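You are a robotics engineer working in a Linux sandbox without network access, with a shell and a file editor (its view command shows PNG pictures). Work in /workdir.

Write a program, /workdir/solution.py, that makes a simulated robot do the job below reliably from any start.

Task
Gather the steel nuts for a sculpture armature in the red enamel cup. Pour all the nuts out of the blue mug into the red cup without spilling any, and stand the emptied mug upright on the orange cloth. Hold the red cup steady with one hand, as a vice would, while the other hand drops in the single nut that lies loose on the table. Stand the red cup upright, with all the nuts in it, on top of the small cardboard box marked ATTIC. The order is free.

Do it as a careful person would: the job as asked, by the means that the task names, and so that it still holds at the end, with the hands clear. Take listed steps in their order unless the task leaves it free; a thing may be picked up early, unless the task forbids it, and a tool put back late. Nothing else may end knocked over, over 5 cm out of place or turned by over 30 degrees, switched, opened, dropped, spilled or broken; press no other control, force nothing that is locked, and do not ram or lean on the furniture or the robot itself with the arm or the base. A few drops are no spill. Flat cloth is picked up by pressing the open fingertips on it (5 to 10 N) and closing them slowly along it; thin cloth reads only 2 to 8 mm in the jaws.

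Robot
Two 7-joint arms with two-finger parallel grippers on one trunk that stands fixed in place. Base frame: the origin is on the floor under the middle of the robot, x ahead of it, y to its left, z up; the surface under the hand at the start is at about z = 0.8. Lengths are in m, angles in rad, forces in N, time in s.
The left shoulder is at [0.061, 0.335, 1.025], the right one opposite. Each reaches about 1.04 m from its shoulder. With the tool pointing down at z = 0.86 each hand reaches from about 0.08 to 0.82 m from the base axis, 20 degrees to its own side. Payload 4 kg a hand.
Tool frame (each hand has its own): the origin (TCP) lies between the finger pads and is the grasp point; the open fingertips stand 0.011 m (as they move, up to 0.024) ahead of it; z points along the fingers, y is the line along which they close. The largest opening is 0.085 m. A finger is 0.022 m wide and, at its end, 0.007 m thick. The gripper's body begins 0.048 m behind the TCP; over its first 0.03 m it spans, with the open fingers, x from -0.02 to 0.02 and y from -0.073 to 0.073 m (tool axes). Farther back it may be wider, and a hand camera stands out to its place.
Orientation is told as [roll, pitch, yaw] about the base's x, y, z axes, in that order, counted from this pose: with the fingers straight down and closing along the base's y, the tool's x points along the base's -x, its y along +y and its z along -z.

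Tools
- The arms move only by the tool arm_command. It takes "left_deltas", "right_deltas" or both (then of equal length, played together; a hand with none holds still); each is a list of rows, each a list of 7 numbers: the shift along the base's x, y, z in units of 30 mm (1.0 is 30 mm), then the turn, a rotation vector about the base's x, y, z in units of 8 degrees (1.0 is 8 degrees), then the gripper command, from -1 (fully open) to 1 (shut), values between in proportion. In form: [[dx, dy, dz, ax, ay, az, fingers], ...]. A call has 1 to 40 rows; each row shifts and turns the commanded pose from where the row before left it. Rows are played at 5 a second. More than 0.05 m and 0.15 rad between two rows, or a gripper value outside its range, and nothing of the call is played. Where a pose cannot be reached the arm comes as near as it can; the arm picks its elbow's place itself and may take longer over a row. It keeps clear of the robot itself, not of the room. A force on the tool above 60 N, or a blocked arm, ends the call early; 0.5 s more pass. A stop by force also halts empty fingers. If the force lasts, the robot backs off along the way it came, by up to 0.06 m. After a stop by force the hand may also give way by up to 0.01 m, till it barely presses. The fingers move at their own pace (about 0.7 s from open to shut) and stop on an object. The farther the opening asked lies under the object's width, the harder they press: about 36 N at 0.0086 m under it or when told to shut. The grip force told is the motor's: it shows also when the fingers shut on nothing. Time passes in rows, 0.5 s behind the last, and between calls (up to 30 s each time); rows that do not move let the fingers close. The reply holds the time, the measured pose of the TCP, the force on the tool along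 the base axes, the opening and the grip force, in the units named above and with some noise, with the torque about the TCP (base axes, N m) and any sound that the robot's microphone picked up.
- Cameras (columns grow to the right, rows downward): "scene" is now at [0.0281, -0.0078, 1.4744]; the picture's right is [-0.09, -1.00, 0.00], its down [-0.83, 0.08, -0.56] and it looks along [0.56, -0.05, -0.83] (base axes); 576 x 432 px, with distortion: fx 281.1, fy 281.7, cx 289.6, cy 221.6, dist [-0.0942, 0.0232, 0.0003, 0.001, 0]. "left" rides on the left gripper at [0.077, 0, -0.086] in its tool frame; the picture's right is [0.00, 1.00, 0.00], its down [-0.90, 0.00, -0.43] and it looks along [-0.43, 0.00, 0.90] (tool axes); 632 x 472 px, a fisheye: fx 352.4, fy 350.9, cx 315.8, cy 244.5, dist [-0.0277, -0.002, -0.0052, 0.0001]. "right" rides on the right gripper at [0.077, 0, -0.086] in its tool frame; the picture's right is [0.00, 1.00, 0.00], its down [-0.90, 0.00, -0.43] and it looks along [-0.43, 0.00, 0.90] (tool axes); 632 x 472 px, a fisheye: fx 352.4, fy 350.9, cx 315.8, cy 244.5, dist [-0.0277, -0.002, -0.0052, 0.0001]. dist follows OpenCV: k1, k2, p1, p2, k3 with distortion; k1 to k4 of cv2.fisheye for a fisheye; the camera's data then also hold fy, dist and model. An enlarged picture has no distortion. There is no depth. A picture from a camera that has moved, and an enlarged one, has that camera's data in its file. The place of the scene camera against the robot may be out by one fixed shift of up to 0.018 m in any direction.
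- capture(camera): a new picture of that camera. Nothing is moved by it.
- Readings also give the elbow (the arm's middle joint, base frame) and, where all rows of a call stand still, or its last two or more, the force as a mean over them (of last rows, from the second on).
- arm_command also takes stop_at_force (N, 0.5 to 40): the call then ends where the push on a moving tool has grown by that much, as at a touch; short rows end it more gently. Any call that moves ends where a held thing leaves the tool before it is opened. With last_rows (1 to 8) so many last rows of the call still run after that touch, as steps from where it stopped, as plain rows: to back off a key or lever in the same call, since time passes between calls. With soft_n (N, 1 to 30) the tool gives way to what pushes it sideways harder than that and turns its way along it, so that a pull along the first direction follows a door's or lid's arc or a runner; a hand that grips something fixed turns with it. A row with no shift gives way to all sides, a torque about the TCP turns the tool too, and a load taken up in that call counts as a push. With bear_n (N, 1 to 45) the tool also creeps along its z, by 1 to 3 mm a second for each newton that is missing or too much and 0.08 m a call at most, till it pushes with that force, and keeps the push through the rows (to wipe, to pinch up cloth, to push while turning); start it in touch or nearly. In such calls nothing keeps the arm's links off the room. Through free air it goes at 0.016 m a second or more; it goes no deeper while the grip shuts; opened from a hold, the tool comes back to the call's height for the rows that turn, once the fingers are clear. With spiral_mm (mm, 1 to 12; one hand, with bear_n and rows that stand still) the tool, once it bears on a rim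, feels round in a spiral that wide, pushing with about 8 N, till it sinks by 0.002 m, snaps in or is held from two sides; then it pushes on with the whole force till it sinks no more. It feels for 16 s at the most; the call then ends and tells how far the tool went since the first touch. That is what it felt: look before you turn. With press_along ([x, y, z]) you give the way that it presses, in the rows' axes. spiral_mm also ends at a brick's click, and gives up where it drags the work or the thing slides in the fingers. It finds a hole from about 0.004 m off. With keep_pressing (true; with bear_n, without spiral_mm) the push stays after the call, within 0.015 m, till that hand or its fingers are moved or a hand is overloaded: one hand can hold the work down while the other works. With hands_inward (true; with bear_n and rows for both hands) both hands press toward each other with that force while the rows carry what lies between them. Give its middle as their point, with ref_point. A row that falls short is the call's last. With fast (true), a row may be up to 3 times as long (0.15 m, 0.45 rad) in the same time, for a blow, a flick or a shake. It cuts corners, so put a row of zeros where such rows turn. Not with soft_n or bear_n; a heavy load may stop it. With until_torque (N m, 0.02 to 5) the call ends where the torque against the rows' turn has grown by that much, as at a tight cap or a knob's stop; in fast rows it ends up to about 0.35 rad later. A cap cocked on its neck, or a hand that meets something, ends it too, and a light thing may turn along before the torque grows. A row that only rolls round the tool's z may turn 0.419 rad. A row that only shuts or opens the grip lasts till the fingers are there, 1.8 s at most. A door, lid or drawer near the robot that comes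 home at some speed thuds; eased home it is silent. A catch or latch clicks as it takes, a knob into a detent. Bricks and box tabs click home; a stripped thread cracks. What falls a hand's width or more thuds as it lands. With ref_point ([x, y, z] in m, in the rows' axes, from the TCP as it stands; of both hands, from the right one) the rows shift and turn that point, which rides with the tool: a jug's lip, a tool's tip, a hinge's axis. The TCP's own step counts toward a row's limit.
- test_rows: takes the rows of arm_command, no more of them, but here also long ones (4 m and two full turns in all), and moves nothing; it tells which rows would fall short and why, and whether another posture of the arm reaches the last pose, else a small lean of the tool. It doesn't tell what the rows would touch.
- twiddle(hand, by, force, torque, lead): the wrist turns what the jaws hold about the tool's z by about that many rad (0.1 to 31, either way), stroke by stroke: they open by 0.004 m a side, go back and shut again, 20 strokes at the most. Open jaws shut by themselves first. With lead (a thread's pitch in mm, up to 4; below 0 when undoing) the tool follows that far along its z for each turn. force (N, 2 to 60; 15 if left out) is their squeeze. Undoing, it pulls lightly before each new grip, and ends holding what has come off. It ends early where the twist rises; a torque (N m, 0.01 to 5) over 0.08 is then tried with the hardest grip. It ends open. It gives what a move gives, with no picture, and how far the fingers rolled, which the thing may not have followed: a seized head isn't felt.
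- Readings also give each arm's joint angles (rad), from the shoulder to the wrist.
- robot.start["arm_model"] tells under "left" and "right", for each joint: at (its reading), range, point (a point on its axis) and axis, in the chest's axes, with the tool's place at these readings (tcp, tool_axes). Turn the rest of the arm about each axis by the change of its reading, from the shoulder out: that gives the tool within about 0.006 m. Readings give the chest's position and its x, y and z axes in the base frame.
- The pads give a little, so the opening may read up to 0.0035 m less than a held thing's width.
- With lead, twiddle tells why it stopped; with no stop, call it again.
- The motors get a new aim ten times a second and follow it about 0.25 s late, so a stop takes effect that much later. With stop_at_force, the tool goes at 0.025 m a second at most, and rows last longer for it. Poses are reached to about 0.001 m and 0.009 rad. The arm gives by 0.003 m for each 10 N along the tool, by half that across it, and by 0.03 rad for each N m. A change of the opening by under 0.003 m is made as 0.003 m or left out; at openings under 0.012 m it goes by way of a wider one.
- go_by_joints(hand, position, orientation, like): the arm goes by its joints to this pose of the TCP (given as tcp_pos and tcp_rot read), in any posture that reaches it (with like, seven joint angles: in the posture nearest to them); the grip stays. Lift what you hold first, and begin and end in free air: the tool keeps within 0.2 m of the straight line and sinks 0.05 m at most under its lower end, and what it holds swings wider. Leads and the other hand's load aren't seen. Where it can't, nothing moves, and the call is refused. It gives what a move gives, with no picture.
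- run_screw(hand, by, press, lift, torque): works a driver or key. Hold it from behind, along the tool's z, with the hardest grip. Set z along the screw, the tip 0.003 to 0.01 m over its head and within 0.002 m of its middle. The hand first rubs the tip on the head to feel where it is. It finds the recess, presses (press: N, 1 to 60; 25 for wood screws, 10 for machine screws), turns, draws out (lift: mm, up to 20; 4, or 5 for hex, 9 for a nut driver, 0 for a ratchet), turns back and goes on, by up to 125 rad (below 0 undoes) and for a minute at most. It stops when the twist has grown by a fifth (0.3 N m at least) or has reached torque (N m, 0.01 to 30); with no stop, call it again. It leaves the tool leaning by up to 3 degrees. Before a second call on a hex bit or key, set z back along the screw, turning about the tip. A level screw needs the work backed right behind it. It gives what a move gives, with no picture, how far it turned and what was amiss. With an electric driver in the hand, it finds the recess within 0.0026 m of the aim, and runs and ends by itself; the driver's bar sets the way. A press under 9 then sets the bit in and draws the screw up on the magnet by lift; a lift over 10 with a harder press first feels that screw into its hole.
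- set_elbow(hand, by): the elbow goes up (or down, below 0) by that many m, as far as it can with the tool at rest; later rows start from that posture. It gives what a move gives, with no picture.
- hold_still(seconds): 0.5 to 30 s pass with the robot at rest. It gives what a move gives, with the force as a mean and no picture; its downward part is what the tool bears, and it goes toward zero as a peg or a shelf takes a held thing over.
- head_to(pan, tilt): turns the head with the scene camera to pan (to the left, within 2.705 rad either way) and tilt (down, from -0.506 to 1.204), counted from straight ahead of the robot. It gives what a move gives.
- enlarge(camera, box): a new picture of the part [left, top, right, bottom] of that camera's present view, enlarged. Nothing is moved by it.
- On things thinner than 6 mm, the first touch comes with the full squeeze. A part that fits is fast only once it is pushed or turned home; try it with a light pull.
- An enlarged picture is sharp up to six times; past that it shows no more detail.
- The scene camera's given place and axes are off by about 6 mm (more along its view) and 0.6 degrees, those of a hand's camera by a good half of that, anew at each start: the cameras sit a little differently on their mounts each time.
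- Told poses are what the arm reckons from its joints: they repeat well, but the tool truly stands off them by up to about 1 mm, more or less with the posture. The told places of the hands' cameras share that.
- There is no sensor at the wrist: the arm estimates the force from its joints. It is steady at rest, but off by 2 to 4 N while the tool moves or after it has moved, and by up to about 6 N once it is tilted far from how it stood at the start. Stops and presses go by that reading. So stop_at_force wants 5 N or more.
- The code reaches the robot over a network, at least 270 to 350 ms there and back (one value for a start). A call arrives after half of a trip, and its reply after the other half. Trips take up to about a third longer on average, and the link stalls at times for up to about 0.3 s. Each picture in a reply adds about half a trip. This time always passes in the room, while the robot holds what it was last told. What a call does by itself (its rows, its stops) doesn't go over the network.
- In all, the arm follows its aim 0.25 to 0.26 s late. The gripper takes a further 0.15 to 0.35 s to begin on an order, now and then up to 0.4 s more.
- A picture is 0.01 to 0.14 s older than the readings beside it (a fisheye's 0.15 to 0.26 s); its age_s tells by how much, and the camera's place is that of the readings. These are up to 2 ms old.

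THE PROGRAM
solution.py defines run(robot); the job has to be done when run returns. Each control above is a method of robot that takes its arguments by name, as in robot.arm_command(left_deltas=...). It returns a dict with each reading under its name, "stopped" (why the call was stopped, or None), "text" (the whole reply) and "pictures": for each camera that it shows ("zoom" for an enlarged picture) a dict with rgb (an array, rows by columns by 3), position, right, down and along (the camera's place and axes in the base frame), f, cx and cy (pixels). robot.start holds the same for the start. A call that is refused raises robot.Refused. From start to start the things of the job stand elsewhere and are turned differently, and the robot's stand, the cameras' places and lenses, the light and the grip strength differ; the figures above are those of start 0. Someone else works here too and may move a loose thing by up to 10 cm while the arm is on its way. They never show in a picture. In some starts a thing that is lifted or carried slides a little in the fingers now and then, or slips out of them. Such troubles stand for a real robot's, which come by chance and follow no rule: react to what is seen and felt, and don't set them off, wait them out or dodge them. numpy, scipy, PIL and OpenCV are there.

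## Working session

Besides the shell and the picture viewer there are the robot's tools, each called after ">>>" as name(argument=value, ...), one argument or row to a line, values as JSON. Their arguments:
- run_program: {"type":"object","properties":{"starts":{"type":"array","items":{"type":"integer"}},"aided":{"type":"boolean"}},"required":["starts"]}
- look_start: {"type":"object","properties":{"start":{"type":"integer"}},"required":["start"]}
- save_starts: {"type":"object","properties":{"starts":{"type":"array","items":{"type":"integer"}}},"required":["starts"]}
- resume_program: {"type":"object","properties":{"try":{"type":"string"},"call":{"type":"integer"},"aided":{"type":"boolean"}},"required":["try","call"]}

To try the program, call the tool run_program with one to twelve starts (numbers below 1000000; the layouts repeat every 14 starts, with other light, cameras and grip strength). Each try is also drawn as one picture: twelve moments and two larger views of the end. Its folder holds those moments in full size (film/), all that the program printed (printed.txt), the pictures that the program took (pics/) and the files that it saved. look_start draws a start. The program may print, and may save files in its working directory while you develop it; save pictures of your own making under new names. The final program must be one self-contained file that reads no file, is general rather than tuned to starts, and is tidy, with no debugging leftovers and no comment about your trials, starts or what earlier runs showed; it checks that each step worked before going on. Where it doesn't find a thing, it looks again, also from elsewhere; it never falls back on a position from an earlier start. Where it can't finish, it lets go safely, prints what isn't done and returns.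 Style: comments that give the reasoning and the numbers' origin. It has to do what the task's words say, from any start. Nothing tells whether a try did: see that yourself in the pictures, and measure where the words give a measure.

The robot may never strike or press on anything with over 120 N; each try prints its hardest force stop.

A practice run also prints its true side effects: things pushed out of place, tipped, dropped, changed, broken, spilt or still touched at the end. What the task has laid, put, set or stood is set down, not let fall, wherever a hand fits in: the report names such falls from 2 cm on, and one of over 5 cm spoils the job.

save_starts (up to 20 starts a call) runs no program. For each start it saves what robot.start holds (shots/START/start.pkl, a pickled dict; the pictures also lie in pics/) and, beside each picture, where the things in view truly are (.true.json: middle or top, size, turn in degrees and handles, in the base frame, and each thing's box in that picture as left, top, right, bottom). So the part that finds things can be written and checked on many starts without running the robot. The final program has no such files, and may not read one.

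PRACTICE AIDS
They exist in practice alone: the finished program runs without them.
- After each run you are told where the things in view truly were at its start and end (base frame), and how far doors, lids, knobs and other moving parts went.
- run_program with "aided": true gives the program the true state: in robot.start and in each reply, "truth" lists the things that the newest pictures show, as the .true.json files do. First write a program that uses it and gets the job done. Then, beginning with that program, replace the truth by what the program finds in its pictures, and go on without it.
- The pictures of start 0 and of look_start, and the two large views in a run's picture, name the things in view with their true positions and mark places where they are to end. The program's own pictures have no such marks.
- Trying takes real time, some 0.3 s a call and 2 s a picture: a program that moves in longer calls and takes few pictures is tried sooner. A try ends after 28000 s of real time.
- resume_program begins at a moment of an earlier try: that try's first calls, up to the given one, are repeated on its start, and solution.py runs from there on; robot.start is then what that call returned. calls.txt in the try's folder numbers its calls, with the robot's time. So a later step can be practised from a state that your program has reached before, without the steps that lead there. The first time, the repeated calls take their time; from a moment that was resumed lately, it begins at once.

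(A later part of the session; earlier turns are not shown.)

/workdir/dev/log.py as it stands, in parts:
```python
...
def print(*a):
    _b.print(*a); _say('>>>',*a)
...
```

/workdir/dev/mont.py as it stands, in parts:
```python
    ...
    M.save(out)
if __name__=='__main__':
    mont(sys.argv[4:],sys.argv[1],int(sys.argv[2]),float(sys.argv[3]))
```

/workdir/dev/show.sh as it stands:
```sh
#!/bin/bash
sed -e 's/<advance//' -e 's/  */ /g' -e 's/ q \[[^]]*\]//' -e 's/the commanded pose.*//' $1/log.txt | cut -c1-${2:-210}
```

>>> run_program(
  starts=[4,5,6,7,8,9,10,11,12,13],
  aided=true,
)

```text
start 4: the program ran to its end; ended at 217 s after 129 calls; force stops 0; side effects: none; picture: runs/006_start4/film.png
truly, at the start (base frame, m): mug middle [0.328, 0.018, 0.847], turned 90.0 degrees; enamel mug middle [0.328, 0.185, 0.84], turned 90.0 degrees; steel nut middle [0.328, 0.014, 0.811], turned 90.0 degrees; steel nut middle [0.328, -0.014, 0.811], turned 90.0 degrees; duster middle [0.677, -0.048, 0.801], its own corners [[0.772, -0.135, 0.801], [0.765, 0.042, 0.801], [0.588, 0.037, 0.801], [0.594, -0.14, 0.801]], 100% lying open; steel nut middle [0.55, -0.029, 0.804], turned 137.0 degrees; stored box middle [0.571, 0.183, 0.85], turned -59.0 degrees; moisture meter switch middle [0.348, 0.343, 0.833], slid to 0.0 (shut 0.0, open 0.022); moisture meter middle [0.367, 0.302, 0.812], turned -70.0 degrees; stuffed envelope middle [0.348, -0.2, 0.812], turned -90.0 degrees; stuffed envelope middle [0.348, -0.2, 0.804], turned -90.0 degrees; cash box key middle [0.585, -0.3, 0.901], turned 90.0 degrees; stored box middle [0.628, 0.45, 0.85], turned -90.0 degrees; cash box lid middle [0.638, -0.3, 0.878], turned to -0.0 degrees (shut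 0.0, open 100.0)
truly, at the end (base frame, m): mug middle [0.698, -0.048, 0.848], turned 0.0 degrees; enamel mug middle [0.584, 0.191, 0.94], turned 55.0 degrees; duster middle [0.677, -0.048, 0.801], its own corners [[0.772, -0.135, 0.801], [0.765, 0.042, 0.801], [0.588, 0.037, 0.801], [0.594, -0.14, 0.801]], 100% lying open; stored box middle [0.571, 0.183, 0.85], turned -59.0 degrees; cash box key middle [0.585, -0.3, 0.901], turned 90.0 degrees; cash box lock middle [0.585, -0.3, 0.877], turned to -0.0 degrees (shut 0.0, open 90.0); cash box lid middle [0.638, -0.3, 0.878], turned to -0.0 degrees (shut 0.0, open 100.0); stored box middle [0.628, 0.45, 0.85], turned -90.0 degrees; moisture meter switch middle [0.348, 0.343, 0.833], slid to 0.0 (shut 0.0, open 0.022); moisture meter middle [0.367, 0.302, 0.812], turned -70.0 degrees; cash box middle [0.64, -0.3, 0.83], turned -90.0 degrees; stuffed envelope middle [0.348, -0.2, 0.812], turned -90.0 degrees; stuffed envelope middle [0.348, -0.2, 0.804], turned -90.0 degrees
truly, parts that move: moisture meter switch slides from 0 (shut) to 22 (open) mm: 0 at the start, 0 to 0 on the way, 0 at the end; cash box lid turns from 0 (shut) to 100 (open) degrees: -0 at the start, -0 to -0 on the way, -0 at the end; cash box lock turns from 0 (shut) to 90 (open) degrees: -0 at the start, -0 to -0 on the way, -0 at the end
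DONE

start 5: the program ran to its end; ended at 275 s after 156 calls; force stops 0; side effects: none; picture: runs/006_start5/film.png
truly, at the start (base frame, m): mug middle [0.443, -0.082, 0.847], turned 90.0 degrees; enamel mug middle [0.366, 0.115, 0.84], turned 110.0 degrees; steel nut middle [0.443, -0.086, 0.811], turned 90.0 degrees; steel nut middle [0.443, -0.114, 0.811], turned 90.0 degrees; duster middle [0.677, -0.148, 0.801], its own corners [[0.772, -0.235, 0.801], [0.765, -0.058, 0.801], [0.588, -0.063, 0.801], [0.594, -0.24, 0.801]], 100% lying open; steel nut middle [0.526, 0.022, 0.804], turned 116.0 degrees; stored box middle [0.802, 0.114, 0.85], turned -92.0 degrees; moisture meter switch middle [0.463, 0.243, 0.833], slid to 0.0 (shut 0.0, open 0.022); moisture meter middle [0.482, 0.202, 0.812], turned -70.0 degrees; stuffed envelope middle [0.463, -0.3, 0.812], turned -90.0 degrees; stuffed envelope middle [0.463, -0.3, 0.804], turned -90.0 degrees; cash box key middle [0.585, -0.4, 0.901], turned 90.0 degrees
truly, at the end (base frame, m): mug middle [0.698, -0.141, 0.848], turned 15.0 degrees; enamel mug middle [0.792, 0.111, 0.94], turned -169.0 degrees; duster middle [0.677, -0.148, 0.801], its own corners [[0.772, -0.235, 0.801], [0.765, -0.058, 0.801], [0.588, -0.063, 0.801], [0.594, -0.24, 0.801]], 100% lying open; stored box middle [0.802, 0.114, 0.85], turned -92.0 degrees; cash box key middle [0.585, -0.4, 0.901], turned 90.0 degrees; cash box lid middle [0.638, -0.4, 0.878], turned to -0.0 degrees (shut 0.0, open 100.0); stuffed envelope middle [0.463, -0.3, 0.812], turned -90.0 degrees; moisture meter switch middle [0.463, 0.243, 0.833], slid to 0.0 (shut 0.0, open 0.022); stuffed envelope middle [0.463, -0.3, 0.804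], turned -90.0 degrees; cash box middle [0.64, -0.4, 0.83], turned -90.0 degrees; moisture meter middle [0.482, 0.202, 0.812], turned -70.0 degrees; stored box middle [0.743, 0.35, 0.85], turned -90.0 degrees
truly, parts that move: moisture meter switch slides from 0 (shut) to 22 (open) mm: 0 at the start, 0 to 0 on the way, 0 at the end; cash box lid turns from 0 (shut) to 100 (open) degrees: -0 at the start, -0 to -0 on the way, -0 at the end; cash box lock turns from 0 (shut) to 90 (open) degrees: -0 at the start, -0 to -0 on the way, -0 at the end
Setback: the right hand did not get there: stopped in row 5 (right hand): the held thing left the tool; the commanded pose is now the measured one
DONE

start 6: the program ran to its end; ended at 240 s after 129 calls; force stops 0; side effects: none; picture: runs/006_start6/film.png
truly, at the start (base frame, m): mug middle [0.395, -0.032, 0.847], turned 90.0 degrees; enamel mug middle [0.442, 0.119, 0.84], turned -4.0 degrees; steel nut middle [0.395, -0.036, 0.811], turned 90.0 degrees; steel nut middle [0.395, -0.064, 0.811], turned 90.0 degrees; duster middle [0.627, -0.098, 0.801], its own corners [[0.722, -0.185, 0.801], [0.715, -0.008, 0.801], [0.538, -0.014, 0.801], [0.544, -0.19, 0.801]], 100% lying open; steel nut middle [0.531, 0.038, 0.804], turned -18.0 degrees; stored box middle [0.728, 0.141, 0.85], turned -111.0 degrees; moisture meter switch middle [0.415, 0.293, 0.833], slid to 0.0 (shut 0.0, open 0.022); moisture meter middle [0.434, 0.252, 0.812], turned -70.0 degrees; stuffed envelope middle [0.415, -0.25, 0.812], turned -90.0 degrees; stuffed envelope middle [0.415, -0.25, 0.804], turned -90.0 degrees; cash box key middle [0.535, -0.35, 0.901], turned 90.0 degrees; cash box lock middle [0.535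, -0.35, 0.877], turned to -0.0 degrees (shut 0.0, open 90.0); cash box lid middle [0.588, -0.35, 0.878], turned to -0.0 degrees (shut 0.0, open 100.0); stored box middle [0.695, 0.4, 0.85], turned -90.0 degrees
truly, at the end (base frame, m): mug middle [0.644, -0.089, 0.848], turned 30.0 degrees; enamel mug middle [0.734, 0.152, 0.94], turned 55.0 degrees; duster middle [0.627, -0.098, 0.801], its own corners [[0.722, -0.185, 0.801], [0.715, -0.008, 0.801], [0.538, -0.014, 0.801], [0.544, -0.19, 0.801]], 100% lying open; stored box middle [0.728, 0.141, 0.85], turned -111.0 degrees; cash box key middle [0.535, -0.35, 0.901], turned 90.0 degrees; cash box lock middle [0.535, -0.35, 0.877], turned to -0.0 degrees (shut 0.0, open 90.0); cash box lid middle [0.588, -0.35, 0.878], turned to -0.0 degrees (shut 0.0, open 100.0); moisture meter switch middle [0.415, 0.293, 0.833], slid to 0.0 (shut 0.0, open 0.022); cash box middle [0.59, -0.35, 0.83], turned -90.0 degrees; stored box middle [0.695, 0.4, 0.85], turned -90.0 degrees; moisture meter middle [0.434, 0.252, 0.812], turned -70.0 degrees; stuffed envelope middle [0.415, -0.25, 0.812], turned -90.0 degrees; stuffed envelope middle [0.415, -0.25, 0.804], turned -90.0 degrees
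truly, parts that move: moisture meter switch slides from 0 (shut) to 22 (open) mm: 0 at the start, 0 to 0 on the way, 0 at the end; cash box lock turns from 0 (shut) to 90 (open) degrees: -0 at the start, -0 to -0 on the way, -0 at the end; cash box lid turns from 0 (shut) to 100 (open) degrees: -0 at the start, -0 to -0 on the way, -0 at the end
DONE

start 7: the program ran to its end; ended at 228 s after 129 calls; force stops 0; side effects: none; picture: runs/006_start7/film.png
truly, at the start (base frame, m): mug middle [0.43, -0.032, 0.847], turned 90.0 degrees; enamel mug middle [0.574, 0.079, 0.84], turned 71.0 degrees; steel nut middle [0.43, -0.036, 0.811], turned 90.0 degrees; duster middle [0.677, -0.098, 0.801], its own corners [[0.772, -0.185, 0.801], [0.765, -0.008, 0.801], [0.588, -0.014, 0.801], [0.594, -0.19, 0.801]], 100% lying open; steel nut middle [0.323, -0.035, 0.804], turned -163.0 degrees; stored box middle [0.76, 0.148, 0.85], turned -79.0 degrees; stuffed envelope middle [0.45, -0.25, 0.812], turned -90.0 degrees; stuffed envelope middle [0.45, -0.25, 0.804], turned -90.0 degrees; moisture meter switch middle [0.45, 0.293, 0.833], slid to 0.0 (shut 0.0, open 0.022); cash box key middle [0.585, -0.35, 0.901], turned 90.0 degrees; moisture meter middle [0.469, 0.252, 0.812], turned -70.0 degrees
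truly, at the end (base frame, m): mug middle [0.695, -0.101, 0.848], turned -5.0 degrees; enamel mug middle [0.77, 0.156, 0.94], turned 60.0 degrees; duster middle [0.677, -0.098, 0.801], its own corners [[0.772, -0.185, 0.801], [0.765, -0.008, 0.801], [0.588, -0.014, 0.801], [0.594, -0.19, 0.801]], 100% lying open; stored box middle [0.76, 0.148, 0.85], turned -79.0 degrees; cash box key middle [0.585, -0.35, 0.901], turned 90.0 degrees; cash box lock middle [0.585, -0.35, 0.877], turned to -0.0 degrees (shut 0.0, open 90.0); cash box lid middle [0.638, -0.35, 0.878], turned to -0.0 degrees (shut 0.0, open 100.0); moisture meter switch middle [0.45, 0.293, 0.833], slid to 0.0 (shut 0.0, open 0.022); moisture meter middle [0.469, 0.252, 0.812], turned -70.0 degrees; cash box middle [0.64, -0.35, 0.83], turned -90.0 degrees; stuffed envelope middle [0.45, -0.25, 0.812], turned -90.0 degrees; stuffed envelope middle [0.45, -0.25, 0.804], turned -90.0 degrees; stored box middle [0.73, 0.4, 0.85], turned -90.0 degrees
truly, parts that move: moisture meter switch slides from 0 (shut) to 22 (open) mm: 0 at the start, 0 to 0 on the way, 0 at the end; cash box lid turns from 0 (shut) to 100 (open) degrees: -0 at the start, -0 to -0 on the way, -0 at the end; cash box lock turns from 0 (shut) to 90 (open) degrees: -0 at the start, -0 to -0 on the way, -0 at the end
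DONE

start 8: the program ran to its end; ended at 312 s after 173 calls; force stops 0; side effects: none; picture: runs/006_start8/film.png
truly, at the start (base frame, m): mug middle [0.428, -0.032, 0.847], turned 90.0 degrees; enamel mug middle [0.318, 0.052, 0.84], turned 95.0 degrees; steel nut middle [0.428, -0.036, 0.811], turned 90.0 degrees; steel nut middle [0.428, -0.064, 0.811], turned 90.0 degrees; duster middle [0.677, -0.098, 0.801], its own corners [[0.772, -0.185, 0.801], [0.765, -0.008, 0.801], [0.588, -0.014, 0.801], [0.594, -0.19, 0.801]], 100% lying open; steel nut middle [0.601, 0.103, 0.804], turned -170.0 degrees; stored box middle [0.728, 0.14, 0.85], turned -90.0 degrees; moisture meter switch middle [0.448, 0.293, 0.833], slid to 0.0 (shut 0.0, open 0.022); stuffed envelope middle [0.448, -0.25, 0.812], turned -90.0 degrees; stuffed envelope middle [0.448, -0.25, 0.804], turned -90.0 degrees; moisture meter middle [0.467, 0.252, 0.812], turned -70.0 degrees; cash box key middle [0.585, -0.35, 0.901], turned 90.0 degrees
truly, at the end (base frame, m): mug middle [0.694, -0.102, 0.848], turned -5.0 degrees; enamel mug middle [0.715, 0.141, 0.94], turned -176.0 degrees; duster middle [0.677, -0.098, 0.801], its own corners [[0.772, -0.185, 0.801], [0.765, -0.008, 0.801], [0.588, -0.014, 0.801], [0.594, -0.19, 0.801]], 100% lying open; stored box middle [0.728, 0.14, 0.85], turned -90.0 degrees; cash box key middle [0.585, -0.35, 0.901], turned 90.0 degrees; cash box lock middle [0.585, -0.35, 0.877], turned to -0.0 degrees (shut 0.0, open 90.0); cash box lid middle [0.638, -0.35, 0.878], turned to -0.0 degrees (shut 0.0, open 100.0); moisture meter switch middle [0.448, 0.293, 0.833], slid to 0.0 (shut 0.0, open 0.022); cash box middle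 [0.64, -0.35, 0.83], turned -90.0 degrees; moisture meter middle [0.467, 0.252, 0.812], turned -70.0 degrees; stuffed envelope middle [0.448, -0.25, 0.812], turned -90.0 degrees; stuffed envelope middle [0.448, -0.25, 0.804], turned -90.0 degrees; stored box middle [0.728, 0.4, 0.85], turned -90.0 degrees
truly, parts that move: moisture meter switch slides from 0 (shut) to 22 (open) mm: 0 at the start, 0 to 0 on the way, 0 at the end; cash box lid turns from 0 (shut) to 100 (open) degrees: -0 at the start, -0 to -0 on the way, -0 at the end; cash box lock turns from 0 (shut) to 90 (open) degrees: -0 at the start, -0 to -0 on the way, -0 at the end
Setback: the nut is not where it was
Setback: the right hand did not get there: stopped in row 8 (right hand): the held thing left the tool; the commanded pose is now the measured one
DONE

start 9: the program ran to its end; ended at 244 s after 129 calls; force stops 0; side effects: none; picture: runs/006_start9/film.png
truly, at the start (base frame, m): mug middle [0.457, -0.032, 0.847], turned 90.0 degrees; enamel mug middle [0.353, 0.176, 0.84], turned -28.0 degrees; steel nut middle [0.457, -0.036, 0.811], turned 90.0 degrees; steel nut middle [0.457, -0.064, 0.811], turned 90.0 degrees; duster middle [0.677, -0.098, 0.801], its own corners [[0.772, -0.185, 0.801], [0.765, -0.008, 0.801], [0.588, -0.014, 0.801], [0.594, -0.19, 0.801]], 100% lying open; steel nut middle [0.594, 0.01, 0.804], turned -35.0 degrees; stored box middle [0.774, 0.127, 0.85], turned 88.0 degrees; moisture meter switch middle [0.477, 0.293, 0.833], slid to 0.0 (shut 0.0, open 0.022); moisture meter middle [0.496, 0.252, 0.812], turned -70.0 degrees; stuffed envelope middle [0.477, -0.25, 0.812], turned -90.0 degrees; stuffed envelope middle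 [0.477, -0.25, 0.804], turned -90.0 degrees
truly, at the end (base frame, m): mug middle [0.696, -0.093, 0.848], turned 15.0 degrees; enamel mug middle [0.78, 0.136, 0.94], turned 45.0 degrees; duster middle [0.677, -0.098, 0.801], its own corners [[0.772, -0.185, 0.801], [0.765, -0.008, 0.801], [0.588, -0.014, 0.801], [0.594, -0.19, 0.801]], 100% lying open; stored box middle [0.774, 0.127, 0.85], turned 88.0 degrees; cash box key middle [0.585, -0.35, 0.901], turned 90.0 degrees; cash box lock middle [0.585, -0.35, 0.877], turned to -0.0 degrees (shut 0.0, open 90.0); cash box lid middle [0.638, -0.35, 0.878], turned to -0.0 degrees (shut 0.0, open 100.0); moisture meter switch middle [0.477, 0.293, 0.833], slid to 0.0 (shut 0.0, open 0.022); moisture meter middle [0.496, 0.252, 0.812], turned -70.0 degrees; cash box middle [0.64, -0.35, 0.83], turned -90.0 degrees; stuffed envelope middle [0.477, -0.25, 0.812], turned -90.0 degrees; stuffed envelope middle [0.477, -0.25, 0.804], turned -90.0 degrees; stored box middle [0.757, 0.4, 0.85], turned -90.0 degrees
truly, parts that move: moisture meter switch slides from 0 (shut) to 22 (open) mm: 0 at the start, 0 to 0 on the way, 0 at the end; cash box lid turns from 0 (shut) to 100 (open) degrees: -0 at the start, -0 to -0 on the way, -0 at the end; cash box lock turns from 0 (shut) to 90 (open) degrees: -0 at the start, -0 to -0 on the way, -0 at the end
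DONE

start 10: the program ran to its end; ended at 236 s after 129 calls; force stops 0; side effects: none; picture: runs/006_start10/film.png
truly, at the start (base frame, m): mug middle [0.322, -0.032, 0.847], turned 90.0 degrees; enamel mug middle [0.322, 0.135, 0.84], turned 90.0 degrees; steel nut middle [0.322, -0.036, 0.811], turned 90.0 degrees; steel nut middle [0.322, -0.064, 0.811], turned 90.0 degrees; duster middle [0.677, -0.098, 0.801], its own corners [[0.772, -0.185, 0.801], [0.765, -0.008, 0.801], [0.588, -0.014, 0.801], [0.594, -0.19, 0.801]], 100% lying open; steel nut middle [0.537, -0.091, 0.804], turned 131.0 degrees; stored box middle [0.681, 0.121, 0.85], turned -77.0 degrees; moisture meter switch middle [0.342, 0.293, 0.833], slid to 0.0 (shut 0.0, open 0.022); moisture meter middle [0.361, 0.252, 0.812], turned -70.0 degrees; cash box key middle [0.585, -0.35, 0.901], turned 90.0 degrees; stuffed envelope middle [0.342, -0.25, 0.812], turned -90.0 degrees; stuffed envelope middle [0.342, -0.25, 0.804], turned -90.0 degrees; cash box lock middle [0.585, -0.35, 0.877], turned to -0.0 degrees (shut 0.0, open 90.0); cash box lid middle [0.638, -0.35, 0.878], turned to -0.0 degrees (shut 0.0, open 100.0); stored box middle [0.622, 0.4, 0.85], turned -90.0 degrees; cash box middle [0.64, -0.35, 0.83], turned -90.0 degrees
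truly, at the end (base frame, m): mug middle [0.698, -0.101, 0.848], turned -13.0 degrees; enamel mug middle [0.671, 0.129, 0.94], turned 165.0 degrees; duster middle [0.677, -0.098, 0.801], its own corners [[0.772, -0.185, 0.801], [0.765, -0.008, 0.801], [0.588, -0.013, 0.801], [0.594, -0.19, 0.801]], 100% lying open; stored box middle [0.681, 0.121, 0.85], turned -77.0 degrees; cash box key middle [0.585, -0.35, 0.901], turned 90.0 degrees; cash box lock middle [0.585, -0.35, 0.877], turned to -0.0 degrees (shut 0.0, open 90.0); cash box lid middle [0.638, -0.35, 0.878], turned to -0.0 degrees (shut 0.0, open 100.0); stored box middle [0.622, 0.4, 0.85], turned -90.0 degrees; cash box middle [0.64, -0.35, 0.83], turned -90.0 degrees; moisture meter switch middle [0.342, 0.293, 0.833], slid to 0.0 (shut 0.0, open 0.022); moisture meter middle [0.361, 0.252, 0.812], turned -70.0 degrees; stuffed envelope middle [0.342, -0.25, 0.812], turned -90.0 degrees; stuffed envelope middle [0.342, -0.25, 0.804], turned -90.0 degrees
truly, parts that move: moisture meter switch slides from 0 (shut) to 22 (open) mm: 0 at the start, 0 to 0 on the way, 0 at the end; cash box lock turns from 0 (shut) to 90 (open) degrees: -0 at the start, -0 to -0 on the way, -0 at the end; cash box lid turns from 0 (shut) to 100 (open) degrees: -0 at the start, -0 to -0 on the way, -0 at the end
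DONE

start 11: the program ran to its end; ended at 246 s after 129 calls; force stops 0; side effects: none; picture: runs/006_start11/film.png
truly, at the start (base frame, m): mug middle [0.401, -0.032, 0.847], turned 90.0 degrees; enamel mug middle [0.456, 0.093, 0.84], turned -11.0 degrees; steel nut middle [0.401, -0.036, 0.811], turned 90.0 degrees; steel nut middle [0.401, -0.064, 0.811], turned 90.0 degrees; duster middle [0.727, -0.098, 0.801], its own corners [[0.822, -0.185, 0.801], [0.815, -0.008, 0.801], [0.638, -0.014, 0.801], [0.644, -0.19, 0.801]], 100% lying open; steel nut middle [0.566, 0.082, 0.804], turned -123.0 degrees; stored box middle [0.769, 0.155, 0.85], turned 100.0 degrees; moisture meter switch middle [0.421, 0.293, 0.833], slid to 0.0 (shut 0.0, open 0.022); stuffed envelope middle [0.421, -0.25, 0.812], turned -90.0 degrees; stuffed envelope middle [0.421, -0.25, 0.804], turned -90.0 degrees; moisture meter middle [0.44, 0.252, 0.812], turned -70.0 degrees; cash box key middle [0.635, -0.35, 0.901], turned 90.0 degrees; cash box lid middle [0.688, -0.35, 0.878], turned to -0.0 degrees (shut 0.0, open 100.0)
truly, at the end (base frame, m): mug middle [0.746, -0.099, 0.848], turned 0.0 degrees; enamel mug middle [0.777, 0.163, 0.94], turned 43.0 degrees; duster middle [0.727, -0.098, 0.801], its own corners [[0.822, -0.185, 0.801], [0.815, -0.008, 0.801], [0.638, -0.014, 0.801], [0.644, -0.19, 0.801]], 100% lying open; stored box middle [0.769, 0.155, 0.85], turned 100.0 degrees; cash box key middle [0.635, -0.35, 0.901], turned 90.0 degrees; cash box lock middle [0.635, -0.35, 0.877], turned to -0.0 degrees (shut 0.0, open 90.0); cash box lid middle [0.688, -0.35, 0.878], turned to -0.0 degrees (shut 0.0, open 100.0); moisture meter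 switch middle [0.421, 0.293, 0.833], slid to 0.0 (shut 0.0, open 0.022); stored box middle [0.701, 0.4, 0.85], turned -90.0 degrees; moisture meter middle [0.44, 0.252, 0.812], turned -70.0 degrees; stuffed envelope middle [0.421, -0.25, 0.812], turned -90.0 degrees; stuffed envelope middle [0.421, -0.25, 0.804], turned -90.0 degrees; cash box middle [0.69, -0.35, 0.83], turned -90.0 degrees
truly, parts that move: moisture meter switch slides from 0 (shut) to 22 (open) mm: 0 at the start, 0 to 0 on the way, 0 at the end; cash box lid turns from 0 (shut) to 100 (open) degrees: -0 at the start, -0 to -0 on the way, -0 at the end; cash box lock turns from 0 (shut) to 90 (open) degrees: -0 at the start, -0 to -0 on the way, -0 at the end
DONE

start 12: the program ran to its end; ended at 252 s after 130 calls; force stops 0; side effects: none; picture: runs/006_start12/film.png
truly, at the start (base frame, m): mug middle [0.403, -0.082, 0.847], turned 90.0 degrees; enamel mug middle [0.381, 0.046, 0.84], turned -169.0 degrees; steel nut middle [0.403, -0.086, 0.811], turned 90.0 degrees; steel nut middle [0.403, -0.114, 0.811], turned 90.0 degrees; duster middle [0.627, -0.148, 0.801], its own corners [[0.722, -0.235, 0.801], [0.715, -0.058, 0.801], [0.538, -0.063, 0.801], [0.544, -0.24, 0.801]], 100% lying open; steel nut middle [0.564, -0.022, 0.804], turned -148.0 degrees; stored box middle [0.728, 0.084, 0.85], turned 99.0 degrees; cash box key middle [0.535, -0.4, 0.901], turned 90.0 degrees; stuffed envelope middle [0.423, -0.3, 0.812], turned -90.0 degrees; stuffed envelope middle [0.423, -0.3, 0.804], turned -90.0 degrees; cash box lock middle [0.535, -0.4, 0.877], turned to -0.0 degrees (shut 0.0, open 90.0); moisture meter switch middle [0.423, 0.243, 0.833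], slid to 0.0 (shut 0.0, open 0.022); cash box lid middle [0.588, -0.4, 0.878], turned to -0.0 degrees (shut 0.0, open 100.0); moisture meter middle [0.442, 0.202, 0.812], turned -70.0 degrees; cash box middle [0.59, -0.4, 0.83], turned -90.0 degrees
truly, at the end (base frame, m): mug middle [0.644, -0.14, 0.848], turned 29.0 degrees; enamel mug middle [0.726, 0.07, 0.94], turned -110.0 degrees; duster middle [0.627, -0.148, 0.801], its own corners [[0.722, -0.235, 0.801], [0.715, -0.058, 0.801], [0.538, -0.063, 0.801], [0.544, -0.24, 0.801]], 100% lying open; stored box middle [0.728, 0.084, 0.85], turned 99.0 degrees; cash box key middle [0.535, -0.4, 0.901], turned 90.0 degrees; cash box lock middle [0.535, -0.4, 0.877], turned to -0.0 degrees (shut 0.0, open 90.0); cash box lid middle [0.588, -0.4, 0.878], turned to -0.0 degrees (shut 0.0, open 100.0); cash box middle [0.59, -0.4, 0.83], turned -90.0 degrees; stuffed envelope middle [0.423, -0.3, 0.812], turned -90.0 degrees; moisture meter switch middle [0.423, 0.243, 0.833], slid to 0.0 (shut 0.0, open 0.022); stuffed envelope middle [0.423, -0.3, 0.804], turned -90.0 degrees; stored box middle [0.703, 0.35, 0.85], turned -90.0 degrees; moisture meter middle [0.442, 0.202, 0.812], turned -70.0 degrees
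truly, parts that move: cash box lock turns from 0 (shut) to 90 (open) degrees: -0 at the start, -0 to -0 on the way, -0 at the end; moisture meter switch slides from 0 (shut) to 22 (open) mm: 0 at the start, 0 to 0 on the way, 0 at the end; cash box lid turns from 0 (shut) to 100 (open) degrees: -0 at the start, -0 to -0 on the way, -0 at the end
DONE

start 13: the program ran to its end; ended at 251 s after 129 calls; force stops 0; side effects: none; picture: runs/006_start13/film.png
truly, at the start (base frame, m): mug middle [0.43, 0.014, 0.847], turned 90.0 degrees; enamel mug middle [0.436, 0.144, 0.84], turned 14.0 degrees; steel nut middle [0.43, 0.01, 0.811], turned 90.0 degrees; steel nut middle [0.43, -0.018, 0.811], turned 90.0 degrees; duster middle [0.727, -0.098, 0.801], its own corners [[0.822, -0.185, 0.801], [0.815, -0.008, 0.801], [0.638, -0.014, 0.801], [0.644, -0.19, 0.801]], 100% lying open; steel nut middle [0.558, 0.086, 0.804], turned 168.0 degrees; stored box middle [0.647, 0.228, 0.85], turned -177.0 degrees; moisture meter switch middle [0.45, 0.339, 0.833], slid to 0.0 (shut 0.0, open 0.022); moisture meter middle [0.469, 0.298, 0.812], turned -70.0 degrees; stuffed envelope middle [0.45, -0.204, 0.812], turned -90.0 degrees; stuffed envelope middle [0.45, -0.204, 0.804], turned -90.0 degrees
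truly, at the end (base frame, m): mug middle [0.745, -0.101, 0.848], turned -10.0 degrees; enamel mug middle [0.65, 0.241, 0.94], turned 57.0 degrees; steel nut middle [0.641, 0.21, 0.914], turned 135.0 degrees; duster middle [0.727, -0.098, 0.801], its own corners [[0.822, -0.185, 0.801], [0.815, -0.008, 0.801], [0.638, -0.014, 0.801], [0.644, -0.19, 0.801]], 100% lying open; stored box middle [0.647, 0.228, 0.85], turned -177.0 degrees; cash box key middle [0.635, -0.35, 0.901], turned 90.0 degrees; cash box lock middle [0.635, -0.35, 0.877], turned to -0.0 degrees (shut 0.0, open 90.0); moisture meter switch middle [0.45, 0.339, 0.833], slid to 0.0 (shut 0.0, open 0.022); cash box lid middle [0.688, -0.35, 0.878], turned to -0.0 degrees (shut 0.0, open 100.0); moisture meter middle [0.469, 0.298, 0.812], turned -70.0 degrees; stored box middle [0.73, 0.446, 0.85], turned -90.0 degrees; cash box middle [0.69, -0.35, 0.83], turned -90.0 degrees; stuffed envelope middle [0.45, -0.204, 0.812], turned -90.0 degrees; stuffed envelope middle [0.45, -0.204, 0.804], turned -90.0 degrees
truly, parts that move: moisture meter switch slides from 0 (shut) to 22 (open) mm: 0 at the start, 0 to 0 on the way, 0 at the end; cash box lid turns from 0 (shut) to 100 (open) degrees: -0 at the start, -0 to -0 on the way, -0 at the end; cash box lock turns from 0 (shut) to 90 (open) degrees: -0 at the start, -0 to -0 on the way, -0 at the end
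DONE
```

```bash
cd /workdir; dev/show.sh runs/006_start5 | grep -B8 -A8 Setback; echo ......; dev/show.sh runs/006_start8 | grep -B7 -A6 Setback; grep -h SHIFTED runs/006*/log.txt | head
```

```text
 p9 right mug[0.443, -0.082, 0.847] enamel[0.366, 0.115, 0.84] steel [0.443, -0.086, 0.811] steel [0.443, -0.114, 0.811] steel [0.526, 0.022, 0.804]
 31.5 r move<reach<clamp<take<take_mug [0.4432, -0.1037, 0.8729] F [-0.1, -1.1, 0.6] gap 0.0853
 p10 right mug[0.443, -0.082, 0.847] enamel[0.366, 0.115, 0.84] steel [0.443, -0.086, 0.811] steel [0.443, -0.114, 0.811] steel [0.526, 0.022, 0.804]
 34.0 r set_jaws<clamp<take<take_mug [0.444, -0.1035, 0.873] F [-0.9, -0.9, 0.2] gap 0.0793
 p11 right mug[0.443, -0.082, 0.847] enamel[0.366, 0.115, 0.84] steel [0.443, -0.086, 0.811] steel [0.443, -0.114, 0.811] steel [0.526, 0.022, 0.804]
 p12 scene mug[0.443, -0.082, 0.847] enamel[0.366, 0.115, 0.84] steel [0.443, -0.086, 0.811] steel [0.443, -0.114, 0.811] steel [0.526, 0.022, 0.804]
 p13 left mug[0.443, -0.082, 0.847] enamel[0.366, 0.115, 0.84] steel [0.443, -0.086, 0.811] steel [0.443, -0.114, 0.811] steel [0.526, 0.022, 0.804]
 38.6 r move<pour [0.4284, -0.091, 0.9179] F [-0.6, -1.1, 0.0] gap 0.0 stopped in row 5 (right hand): the held thing left the tool; 
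>>> Setback: the right hand did not get there: stopped in row 5 (right hand): the held thing left the tool; 
 40.4 r wait<recover [0.4286, -0.0911, 0.9178] F [-0.6, -1.1, 0.0] gap 0.0
 p14 scene mug[0.446, -0.09, 0.847] enamel[0.366, 0.115, 0.84] steel [0.446, -0.093, 0.811] steel [0.445, -0.122, 0.811] steel [0.526, 0.022, 0.804]
 p15 left mug[0.446, -0.09, 0.847] enamel[0.366, 0.115, 0.84] steel [0.446, -0.093, 0.811] steel [0.445, -0.122, 0.811] steel [0.526, 0.022, 0.804]
 p16 right mug[0.446, -0.09, 0.847] enamel[0.366, 0.115, 0.84] steel [0.445, -0.122, 0.811] steel [0.526, 0.022, 0.804]
 43.7 r set_jaws<let_go<recover [0.4286, -0.0912, 0.9178] F [-0.4, -1.0, 0.1] gap 0.03
 45.1 r withdraw<let_go<recover [0.4418, -0.1302, 0.947] F [-2.0, 0.5, 0.5] gap 0.03
 46.6 r withdraw<let_go<recover [0.4413, -0.13, 1.06] F [-1.1, 0.2, 0.1] gap 0.03
 49.0 r travel<park<survey [0.5, -0.4006, 1.1202] F [-0.9, -0.5, -0.4] gap 0.03
......
 91.5 r set_jaws<reach<take_nut [0.5004, -0.4003, 1.1204] F [-0.3, 0.6, -1.0] gap 0.0403
 95.9 r travel<reach<take_nut [0.5722, 0.0986, 1.0597] F [0.5, -0.6, 0.0] gap 0.0403
 p32 right mug[0.694, -0.102, 0.848] enamel[0.318, 0.052, 0.84] steel [0.308, 0.009, 0.814]t90 steel [0.34, 0.022, 0.808] steel [0.601, 0.103, 0.804]
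 98.1 r move<reach<take_nut [0.5718, 0.0972, 0.9137] F [0.1, -0.3, 0.4] gap 0.0403
 p33 right mug[0.694, -0.102, 0.848] enamel[0.318, 0.052, 0.84] steel [0.308, 0.009, 0.814]t90 steel [0.34, 0.022, 0.808] steel [0.601, 0.103, 0.804]
 100.0 r move<reach<take_nut [0.5847, 0.0996, 0.8702] F [-0.2, 0.3, 0.9] gap 0.0403
 p34 right mug[0.694, -0.102, 0.848] enamel[0.318, 0.052, 0.84] steel [0.308, 0.009, 0.814]t90 steel [0.34, 0.022, 0.808] steel [0.562, 0.144, 0.804]
>>> Setback: the nut is not where it was
 102.3 r wait<recover [0.5843, 0.0996, 0.8701] F [-0.3, 0.6, 0.8] gap 0.0403
 p35 scene mug[0.694, -0.102, 0.848] enamel[0.318, 0.052, 0.84] steel [0.308, 0.009, 0.814]t90 steel [0.34, 0.022, 0.808] steel [0.562, 0.144, 0.804]
 p36 left mug[0.694, -0.102, 0.848] enamel[0.318, 0.052, 0.84] steel [0.308, 0.009, 0.814]t90 steel [0.34, 0.022, 0.808] steel [0.562, 0.144, 0.804]
 p37 right mug[0.694, -0.102, 0.848] enamel[0.318, 0.052, 0.84] steel [0.308, 0.009, 0.814]t90 steel [0.34, 0.022, 0.808] steel [0.562, 0.144, 0.804]
 105.1 r withdraw<let_go<recover [0.5716, 0.0979, 0.9184] F [-1.0, 0.9, -0.2] gap 0.0403
 106.7 r withdraw<let_go<recover [0.572, 0.097, 1.0597] F [-0.2, 0.0, -0.8] gap 0.0403
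--
 p44 right mug[0.694, -0.102, 0.848] enamel[0.318, 0.052, 0.84] steel [0.308, 0.009, 0.814]t90 steel [0.34, 0.022, 0.808] steel [0.562, 0.144, 0.804]
 127.8 r set_jaws<take_nut [0.5593, 0.1394, 0.8272] F [0.1, -0.7, 2.6] gap 0.0191
 130.0 r move<take_nut [0.554, 0.1304, 0.9491] F [-0.5, -0.2, -0.9] gap 0.0191
 p45 scene mug[0.694, -0.102, 0.848] enamel[0.318, 0.052, 0.84] steel [0.308, 0.009, 0.814]t90 steel [0.34, 0.022, 0.808] steel [0.557, 0.135, 0.926]
 p46 left mug[0.694, -0.102, 0.848] enamel[0.318, 0.052, 0.84] steel [0.308, 0.009, 0.814]t90 steel [0.34, 0.022, 0.808] steel [0.557, 0.135, 0.926]
 p47 right mug[0.694, -0.102, 0.848] enamel[0.318, 0.052, 0.84] steel [0.308, 0.009, 0.814]t90 steel [0.34, 0.022, 0.808] steel [0.557, 0.135, 0.926]
 136.4 r move<drop_in [0.4961, 0.0536, 0.9459] F [-0.9, 0.7, -0.1] gap 0.0 stopped in row 8 (right hand): the held thing left the tool; 
>>> Setback: the right hand did not get there: stopped in row 8 (right hand): the held thing left the tool; 
 138.2 r wait<recover [0.4962, 0.0536, 0.9459] F [-0.3, -0.1, -0.2] gap 0.0
 p48 scene mug[0.694, -0.102, 0.848] enamel[0.318, 0.052, 0.84] steel [0.308, 0.009, 0.814]t90 steel [0.34, 0.022, 0.808] steel [0.465, 0.012, 0.804]
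 p49 left mug[0.694, -0.102, 0.848] enamel[0.318, 0.052, 0.84] steel [0.308, 0.009, 0.814]t90 steel [0.34, 0.022, 0.808] steel [0.465, 0.012, 0.804]
 p50 right mug[0.694, -0.102, 0.848] enamel[0.318, 0.052, 0.84] steel [0.308, 0.009, 0.814]t90 steel [0.34, 0.022, 0.808] steel [0.465, 0.012, 0.804]
 140.9 r set_jaws<let_go<recover [0.4961, 0.0536, 0.9459] F [-0.3, 0.0, -0.1] gap 0.03
 142.3 r withdraw<let_go<recover [0.4998, 0.0419, 0.9939] F [0.1, -0.1, -1.1] gap 0.03
```

```bash
cd /workdir; cat > dev/data.py <<'EOF'
import pickle,glob,cv2,numpy as np,os
from scipy.spatial.transform import Rotation
def load(f):
    d=pickle.load(open(f,'rb')); d['picture']['rgb']=cv2.imdecode(d['picture']['rgb'],cv2.IMREAD_UNCHANGED); d['file']=f; return d
def meta(f):
    d=pickle.load(open(f,'rb')); d['file']=f; return d
def files(run): return sorted(glob.glob(f'/workdir/runs/{run}/p[0-9]*.pkl'))
def tool(d,h):
    T=np.eye(4); r=d['readings']; T[:3,3]=r[h+'_tcp_pos']; T[:3,:3]=Rotation.from_euler('xyz',r[h+'_tcp_rot']).as_matrix()@np.diag([-1.,1,-1]); return T
EOF
cat > dev/t8.py <<'EOF'
import sys; sys.path.insert(0,'dev')
from data import *
for run in sorted(glob.glob('runs/00[56]*')):
    print(run); last=None
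    for f in files(os.path.basename(run)):
        d=meta(f)
        for h in('left','right'):
            g=d['readings'][h+'_finger_gap']
            n='mug' if .07<g<.082 else 'enamel mug' if .004<g<.016 else None
            if n and d['camera']==h and d['truth']:
                t=[t for t in d['truth'] if t['name']==n]
                if not t: continue
                T=tool(d,h); c=np.linalg.inv(T)@np.r_[t[0]['centre'],1]
                print('  ',f[-14:-4],n[:3],d['tag'][:10],np.round(c[:3]*1000).astype(int),'t',t[0].get('tilt'),'g',g,end=' |\n' if 0 else '\n') if last is None or n!=last[0] or np.linalg.norm(c-last[1])>.003 else None
                last=(n,c)
EOF
python3 dev/t8.py; python3 -c "
import sys; sys.path.insert(0,'dev')
from data import *
d=meta(files('006_start4')[15]); print(d['tag'],[t for t in d['truth'] if 'mug' in t['name']]); print({k:v for k,v in d['picture'].items() if k!='rgb'})"
```

```text
runs/005_start1
   p011_right mug clamp<take [-15   5  30] t 0 g 0.0792
   /p043_left ena clamp<drop [33 34 18] t 0 g 0.0116
   /p056_left ena clamp<take [13 47 38] t 1 g 0.0105
   /p075_left ena locate_lid [14 45 42] t 8 g 0.0088
runs/005_start2
   p011_right mug clamp<take [-8  5 33] t 0 g 0.0788
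   /p043_left ena clamp<drop [17 48 37] t 0 g 0.0108
   /p056_left ena clamp<take [12 52 36] t 1 g 0.0092
   /p061_left ena locate_lid [14 50 39] t 5 g 0.0084
runs/005_start3
   p011_right mug clamp<take [-14  -2  31] t 0 g 0.0772
   /p043_left ena clamp<drop [29 50 25] t 1 g 0.0112
   /p056_left ena clamp<take [23 51 30] t 1 g 0.01
   /p061_left ena locate_lid [25 49 33] t 5 g 0.0092
runs/006_start10
   p011_right mug clamp<take [-15   9  29] t 0 g 0.078
   /p043_left ena clamp<drop [32 30 20] t 0 g 0.0107
   /p056_left ena clamp<take [ 25 -48  27] t 0 g 0.0096
   /p061_left ena locate_lid [ 27 -44  30] t 6 g 0.0087
runs/006_start11
   p011_right mug clamp<take [-14   4  30] t 0 g 0.0792
   /p043_left ena clamp<drop [24 53 29] t 1 g 0.0112
   /p056_left ena clamp<take [18 52 33] t 1 g 0.0092
   /p061_left ena locate_lid [20 49 36] t 6 g 0.0085
runs/006_start12
   p011_right mug clamp<take [-9  5 32] t 0 g 0.0792
   /p043_left ena clamp<drop [16 25 36] t 0 g 0.0106
   /p056_left ena clamp<take [ 13 -49  38] t 0 g 0.0099
   /p061_left ena locate_lid [ 15 -46  41] t 6 g 0.0092
runs/006_start13
   p011_right mug clamp<take [-13   4  30] t 0 g 0.0788
   p027_right mug stand<adva [-16   6  29] t 1 g 0.078
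   p028_right mug set_down<s [-20   7  29] t 0 g 0.0772
   /p043_left ena clamp<drop [29 50 23] t 1 g 0.0111
   /p056_left ena clamp<take [24 48 29] t 1 g 0.0097
   /p061_left ena locate_lid [26 45 32] t 6 g 0.0089
runs/006_start4
   p011_right mug clamp<take [-14   4  30] t 0 g 0.079
   /p043_left ena clamp<drop [32 31 20] t 0 g 0.0105
   /p056_left ena clamp<take [ 3 43 41] t 0 g 0.0093
   /p061_left ena locate_lid [ 4 41 43] t 6 g 0.0081
runs/006_start5
   p011_right mug clamp<take [-9  5 32] t 0 g 0.0793
   p024_right mug clamp<take [-15   1  31] t 0 g 0.0775
   /p056_left ena clamp<drop [29 26 21] t 0 g 0.0112
   /p069_left ena clamp<take [ 27 -48  26] t 0 g 0.0105
   /p074_left ena locate_lid [ 29 -46  32] t 7 g 0.0088
runs/006_start6
   p011_right mug clamp<take [-9  4 33] t 0 g 0.0792
   /p043_left ena clamp<drop [25 52 27] t 0 g 0.0109
   /p056_left ena clamp<take [20 53 30] t 0 g 0.0094
   /p061_left ena locate_lid [23 49 34] t 6 g 0.0086
runs/006_start7
   p011_right mug clamp<take [-15   4  30] t 0 g 0.079
   /p043_left ena clamp<drop [ 32 -29  20] t 1 g 0.0106
   /p056_left ena clamp<take [13 48 38] t 1 g 0.0103
   /p061_left ena locate_lid [15 45 42] t 6 g 0.0095
runs/006_start8
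   p011_right mug clamp<take [-14   3  30] t 0 g 0.0792
   p024_right mug stand<adva [-17   7  30] t 0 g 0.0788
   /p065_left ena clamp<drop [32 29 21] t 0 g 0.0107
   /p078_left ena clamp<take [ 24 -49  30] t 0 g 0.0097
   /p083_left ena locate_lid [ 26 -46  32] t 6 g 0.0088
runs/006_start9
   p011_right mug clamp<take [-14   0  30] t 0 g 0.0772
   /p043_left ena clamp<drop [24 52 29] t 0 g 0.0112
   /p056_left ena clamp<take [18 53 32] t 0 g 0.0095
   /p061_left ena locate_lid [21 50 34] t 5 g 0.0085
pour<advance [{'name': 'mug', 'centre': [0.25, 0.152, 0.922], 'size': [0.116, 0.078, 0.095], 'yaw': 85.0, 'tilt': 60, 'foot_top_z': [0.839, 1.005], 'handles': [[0.26, 0.197, 0.893]]}, {'name': 'enamel mug', 'centre': [0.328, 0.185, 0.84], 'size': [0.118, 0.086, 0.08], 'yaw': 90.0, 'tilt': 0, 'foot_top_z': [0.8, 0.88], 'handles': [[0.328, 0.242, 0.851]]}]
{'position': array([0.3572, 0.1358, 1.0218]), 'right': array([ 0.5944, -0.3049, -0.7441]), 'down': array([-0.443 , -0.8964,  0.0134]), 'along': array([-0.6711,  0.3217, -0.6679]), 'f': 352.4, 'cx': 315.8, 'cy': 244.5, 'fy': 350.9, 'dist': array([-0.0277, -0.002 , -0.0052,  0.0001]), 'model': 'fisheye', 'age_s': 0.252}
```

```bash
cd /workdir; cat > dev/pm.py <<'EOF'
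import sys; sys.path.insert(0,'/workdir/dev')
from data import *
def montage(ims,cols,out,scale=1):
    ims=[cv2.resize(i,None,fx=scale,fy=scale,interpolation=cv2.INTER_AREA) if scale!=1 else i for i in ims]
    ims=[np.dstack([i]*3) if i.ndim==2 else i for i in ims]
    H=max(i.shape[0] for i in ims); W=max(i.shape[1] for i in ims); rows=-(-len(ims)//cols)
    M=np.zeros((rows*H,cols*W,3),np.uint8)
    for n,i in enumerate(ims): M[n//cols*H:n//cols*H+i.shape[0],n%cols*W:n%cols*W+i.shape[1]]=i
    cv2.imwrite(out,M[...,::-1])
def label(im,t):
    im=np.ascontiguousarray(im).copy(); cv2.putText(im,t,(3,14),cv2.FONT_HERSHEY_SIMPLEX,.5,(0,0,0),3); cv2.putText(im,t,(3,14),cv2.FONT_HERSHEY_SIMPLEX,.5,(255,255,0),1); return im
if __name__=='__main__':
    cols,scale=int(sys.argv[1]),float(sys.argv[2]); ims=[]
    for a in sys.argv[3:]:
        run,ns=a.split(':'); F=files(run)
        for n in ns.split(','):
            d=load(F[int(n)-1]); ims.append(label(d['picture']['rgb'],f"{run} p{n} {d['tag'][:20]}"))
    montage(ims,cols,'/workdir/dev/m.png',scale)
EOF
python3 dev/pm.py 3 0.8 006_start6:4,5,6,7,8,9,10,11,14,16,17,18
```

```text
(no output)
```

View /workdir/dev/m.png

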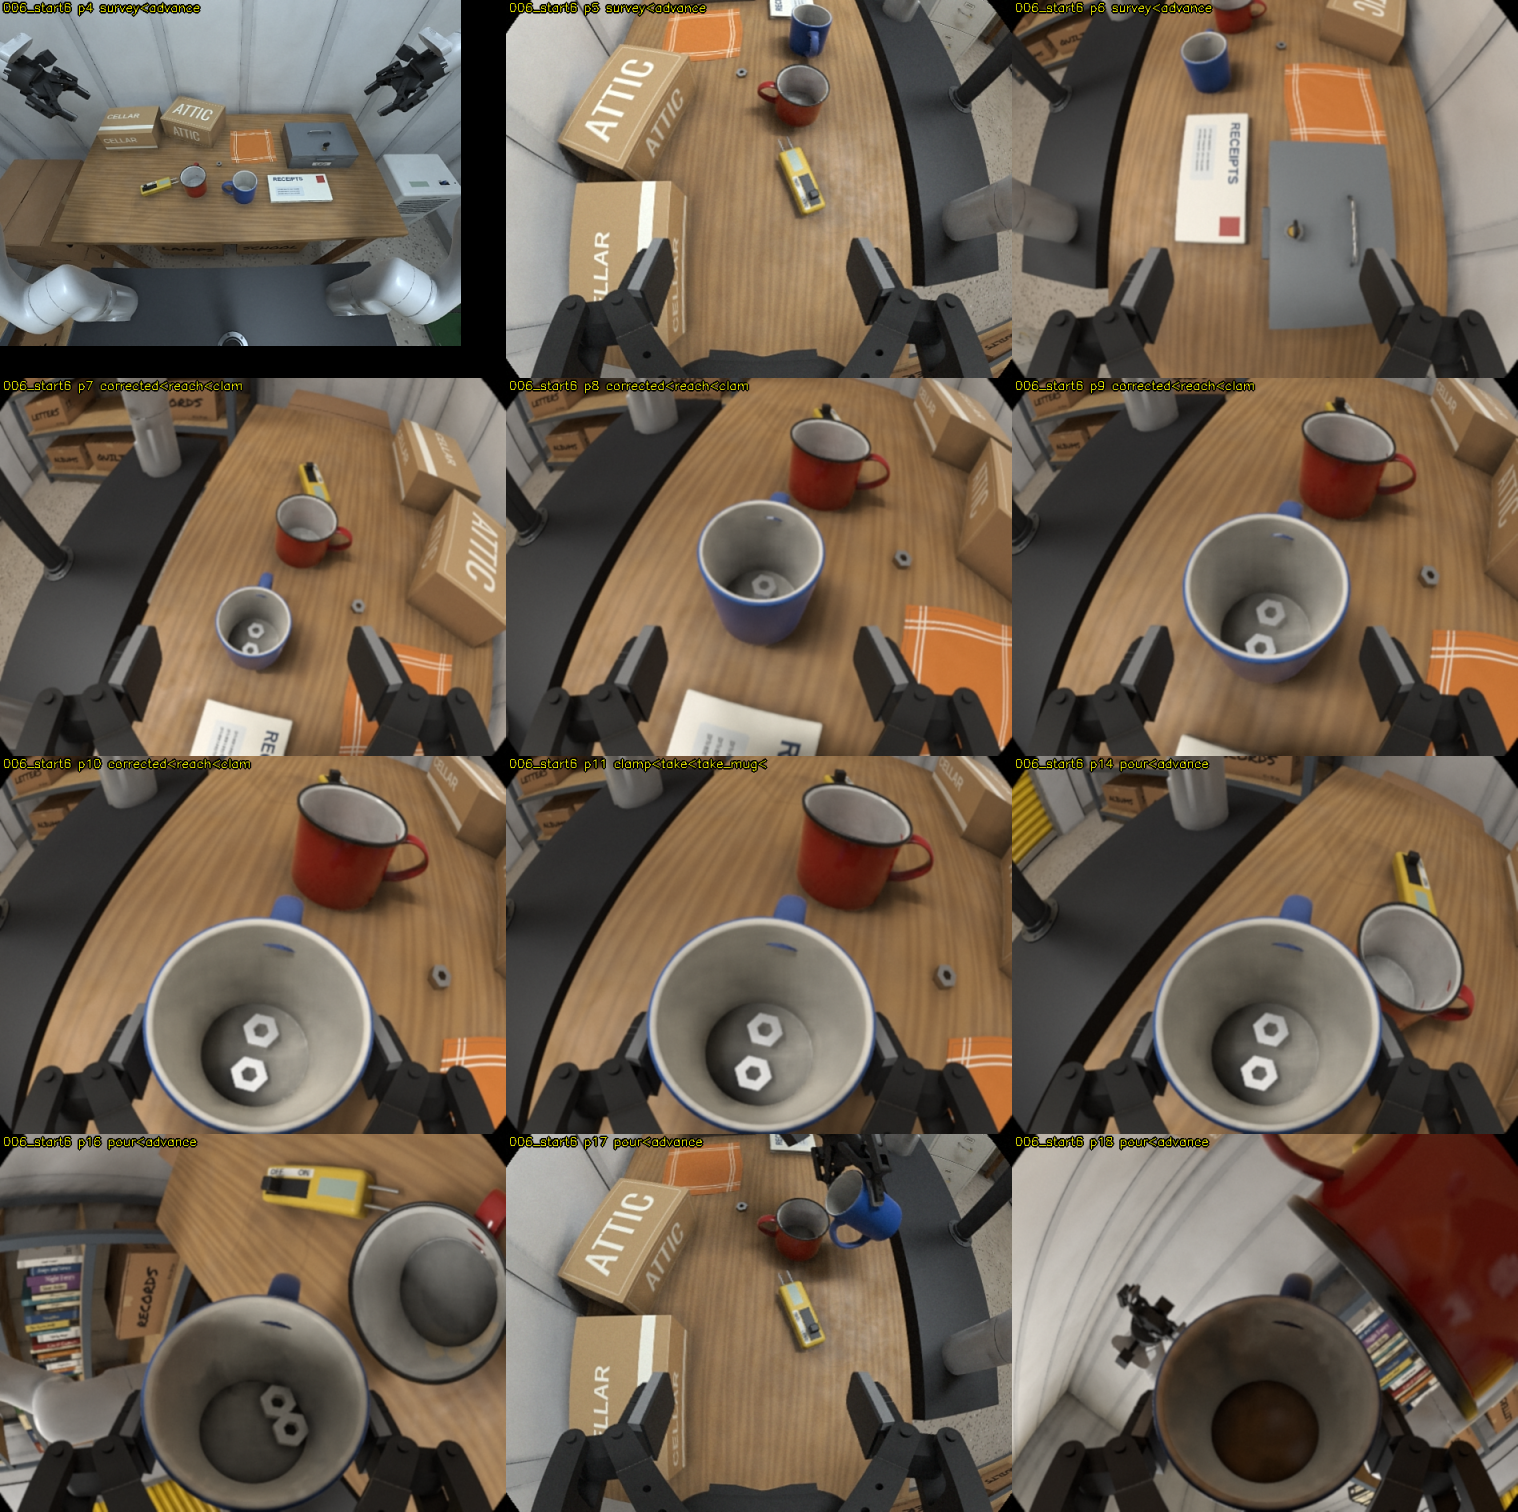

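```bash
cd /workdir; python3 dev/pm.py 4 0.62 006_start9:21,27,28,32,33,34,35,38,39,40,41,42,43,44,45,46,48,52,53,54,55,58,61,64,65,66,67,68
```

```text
(no output)
```

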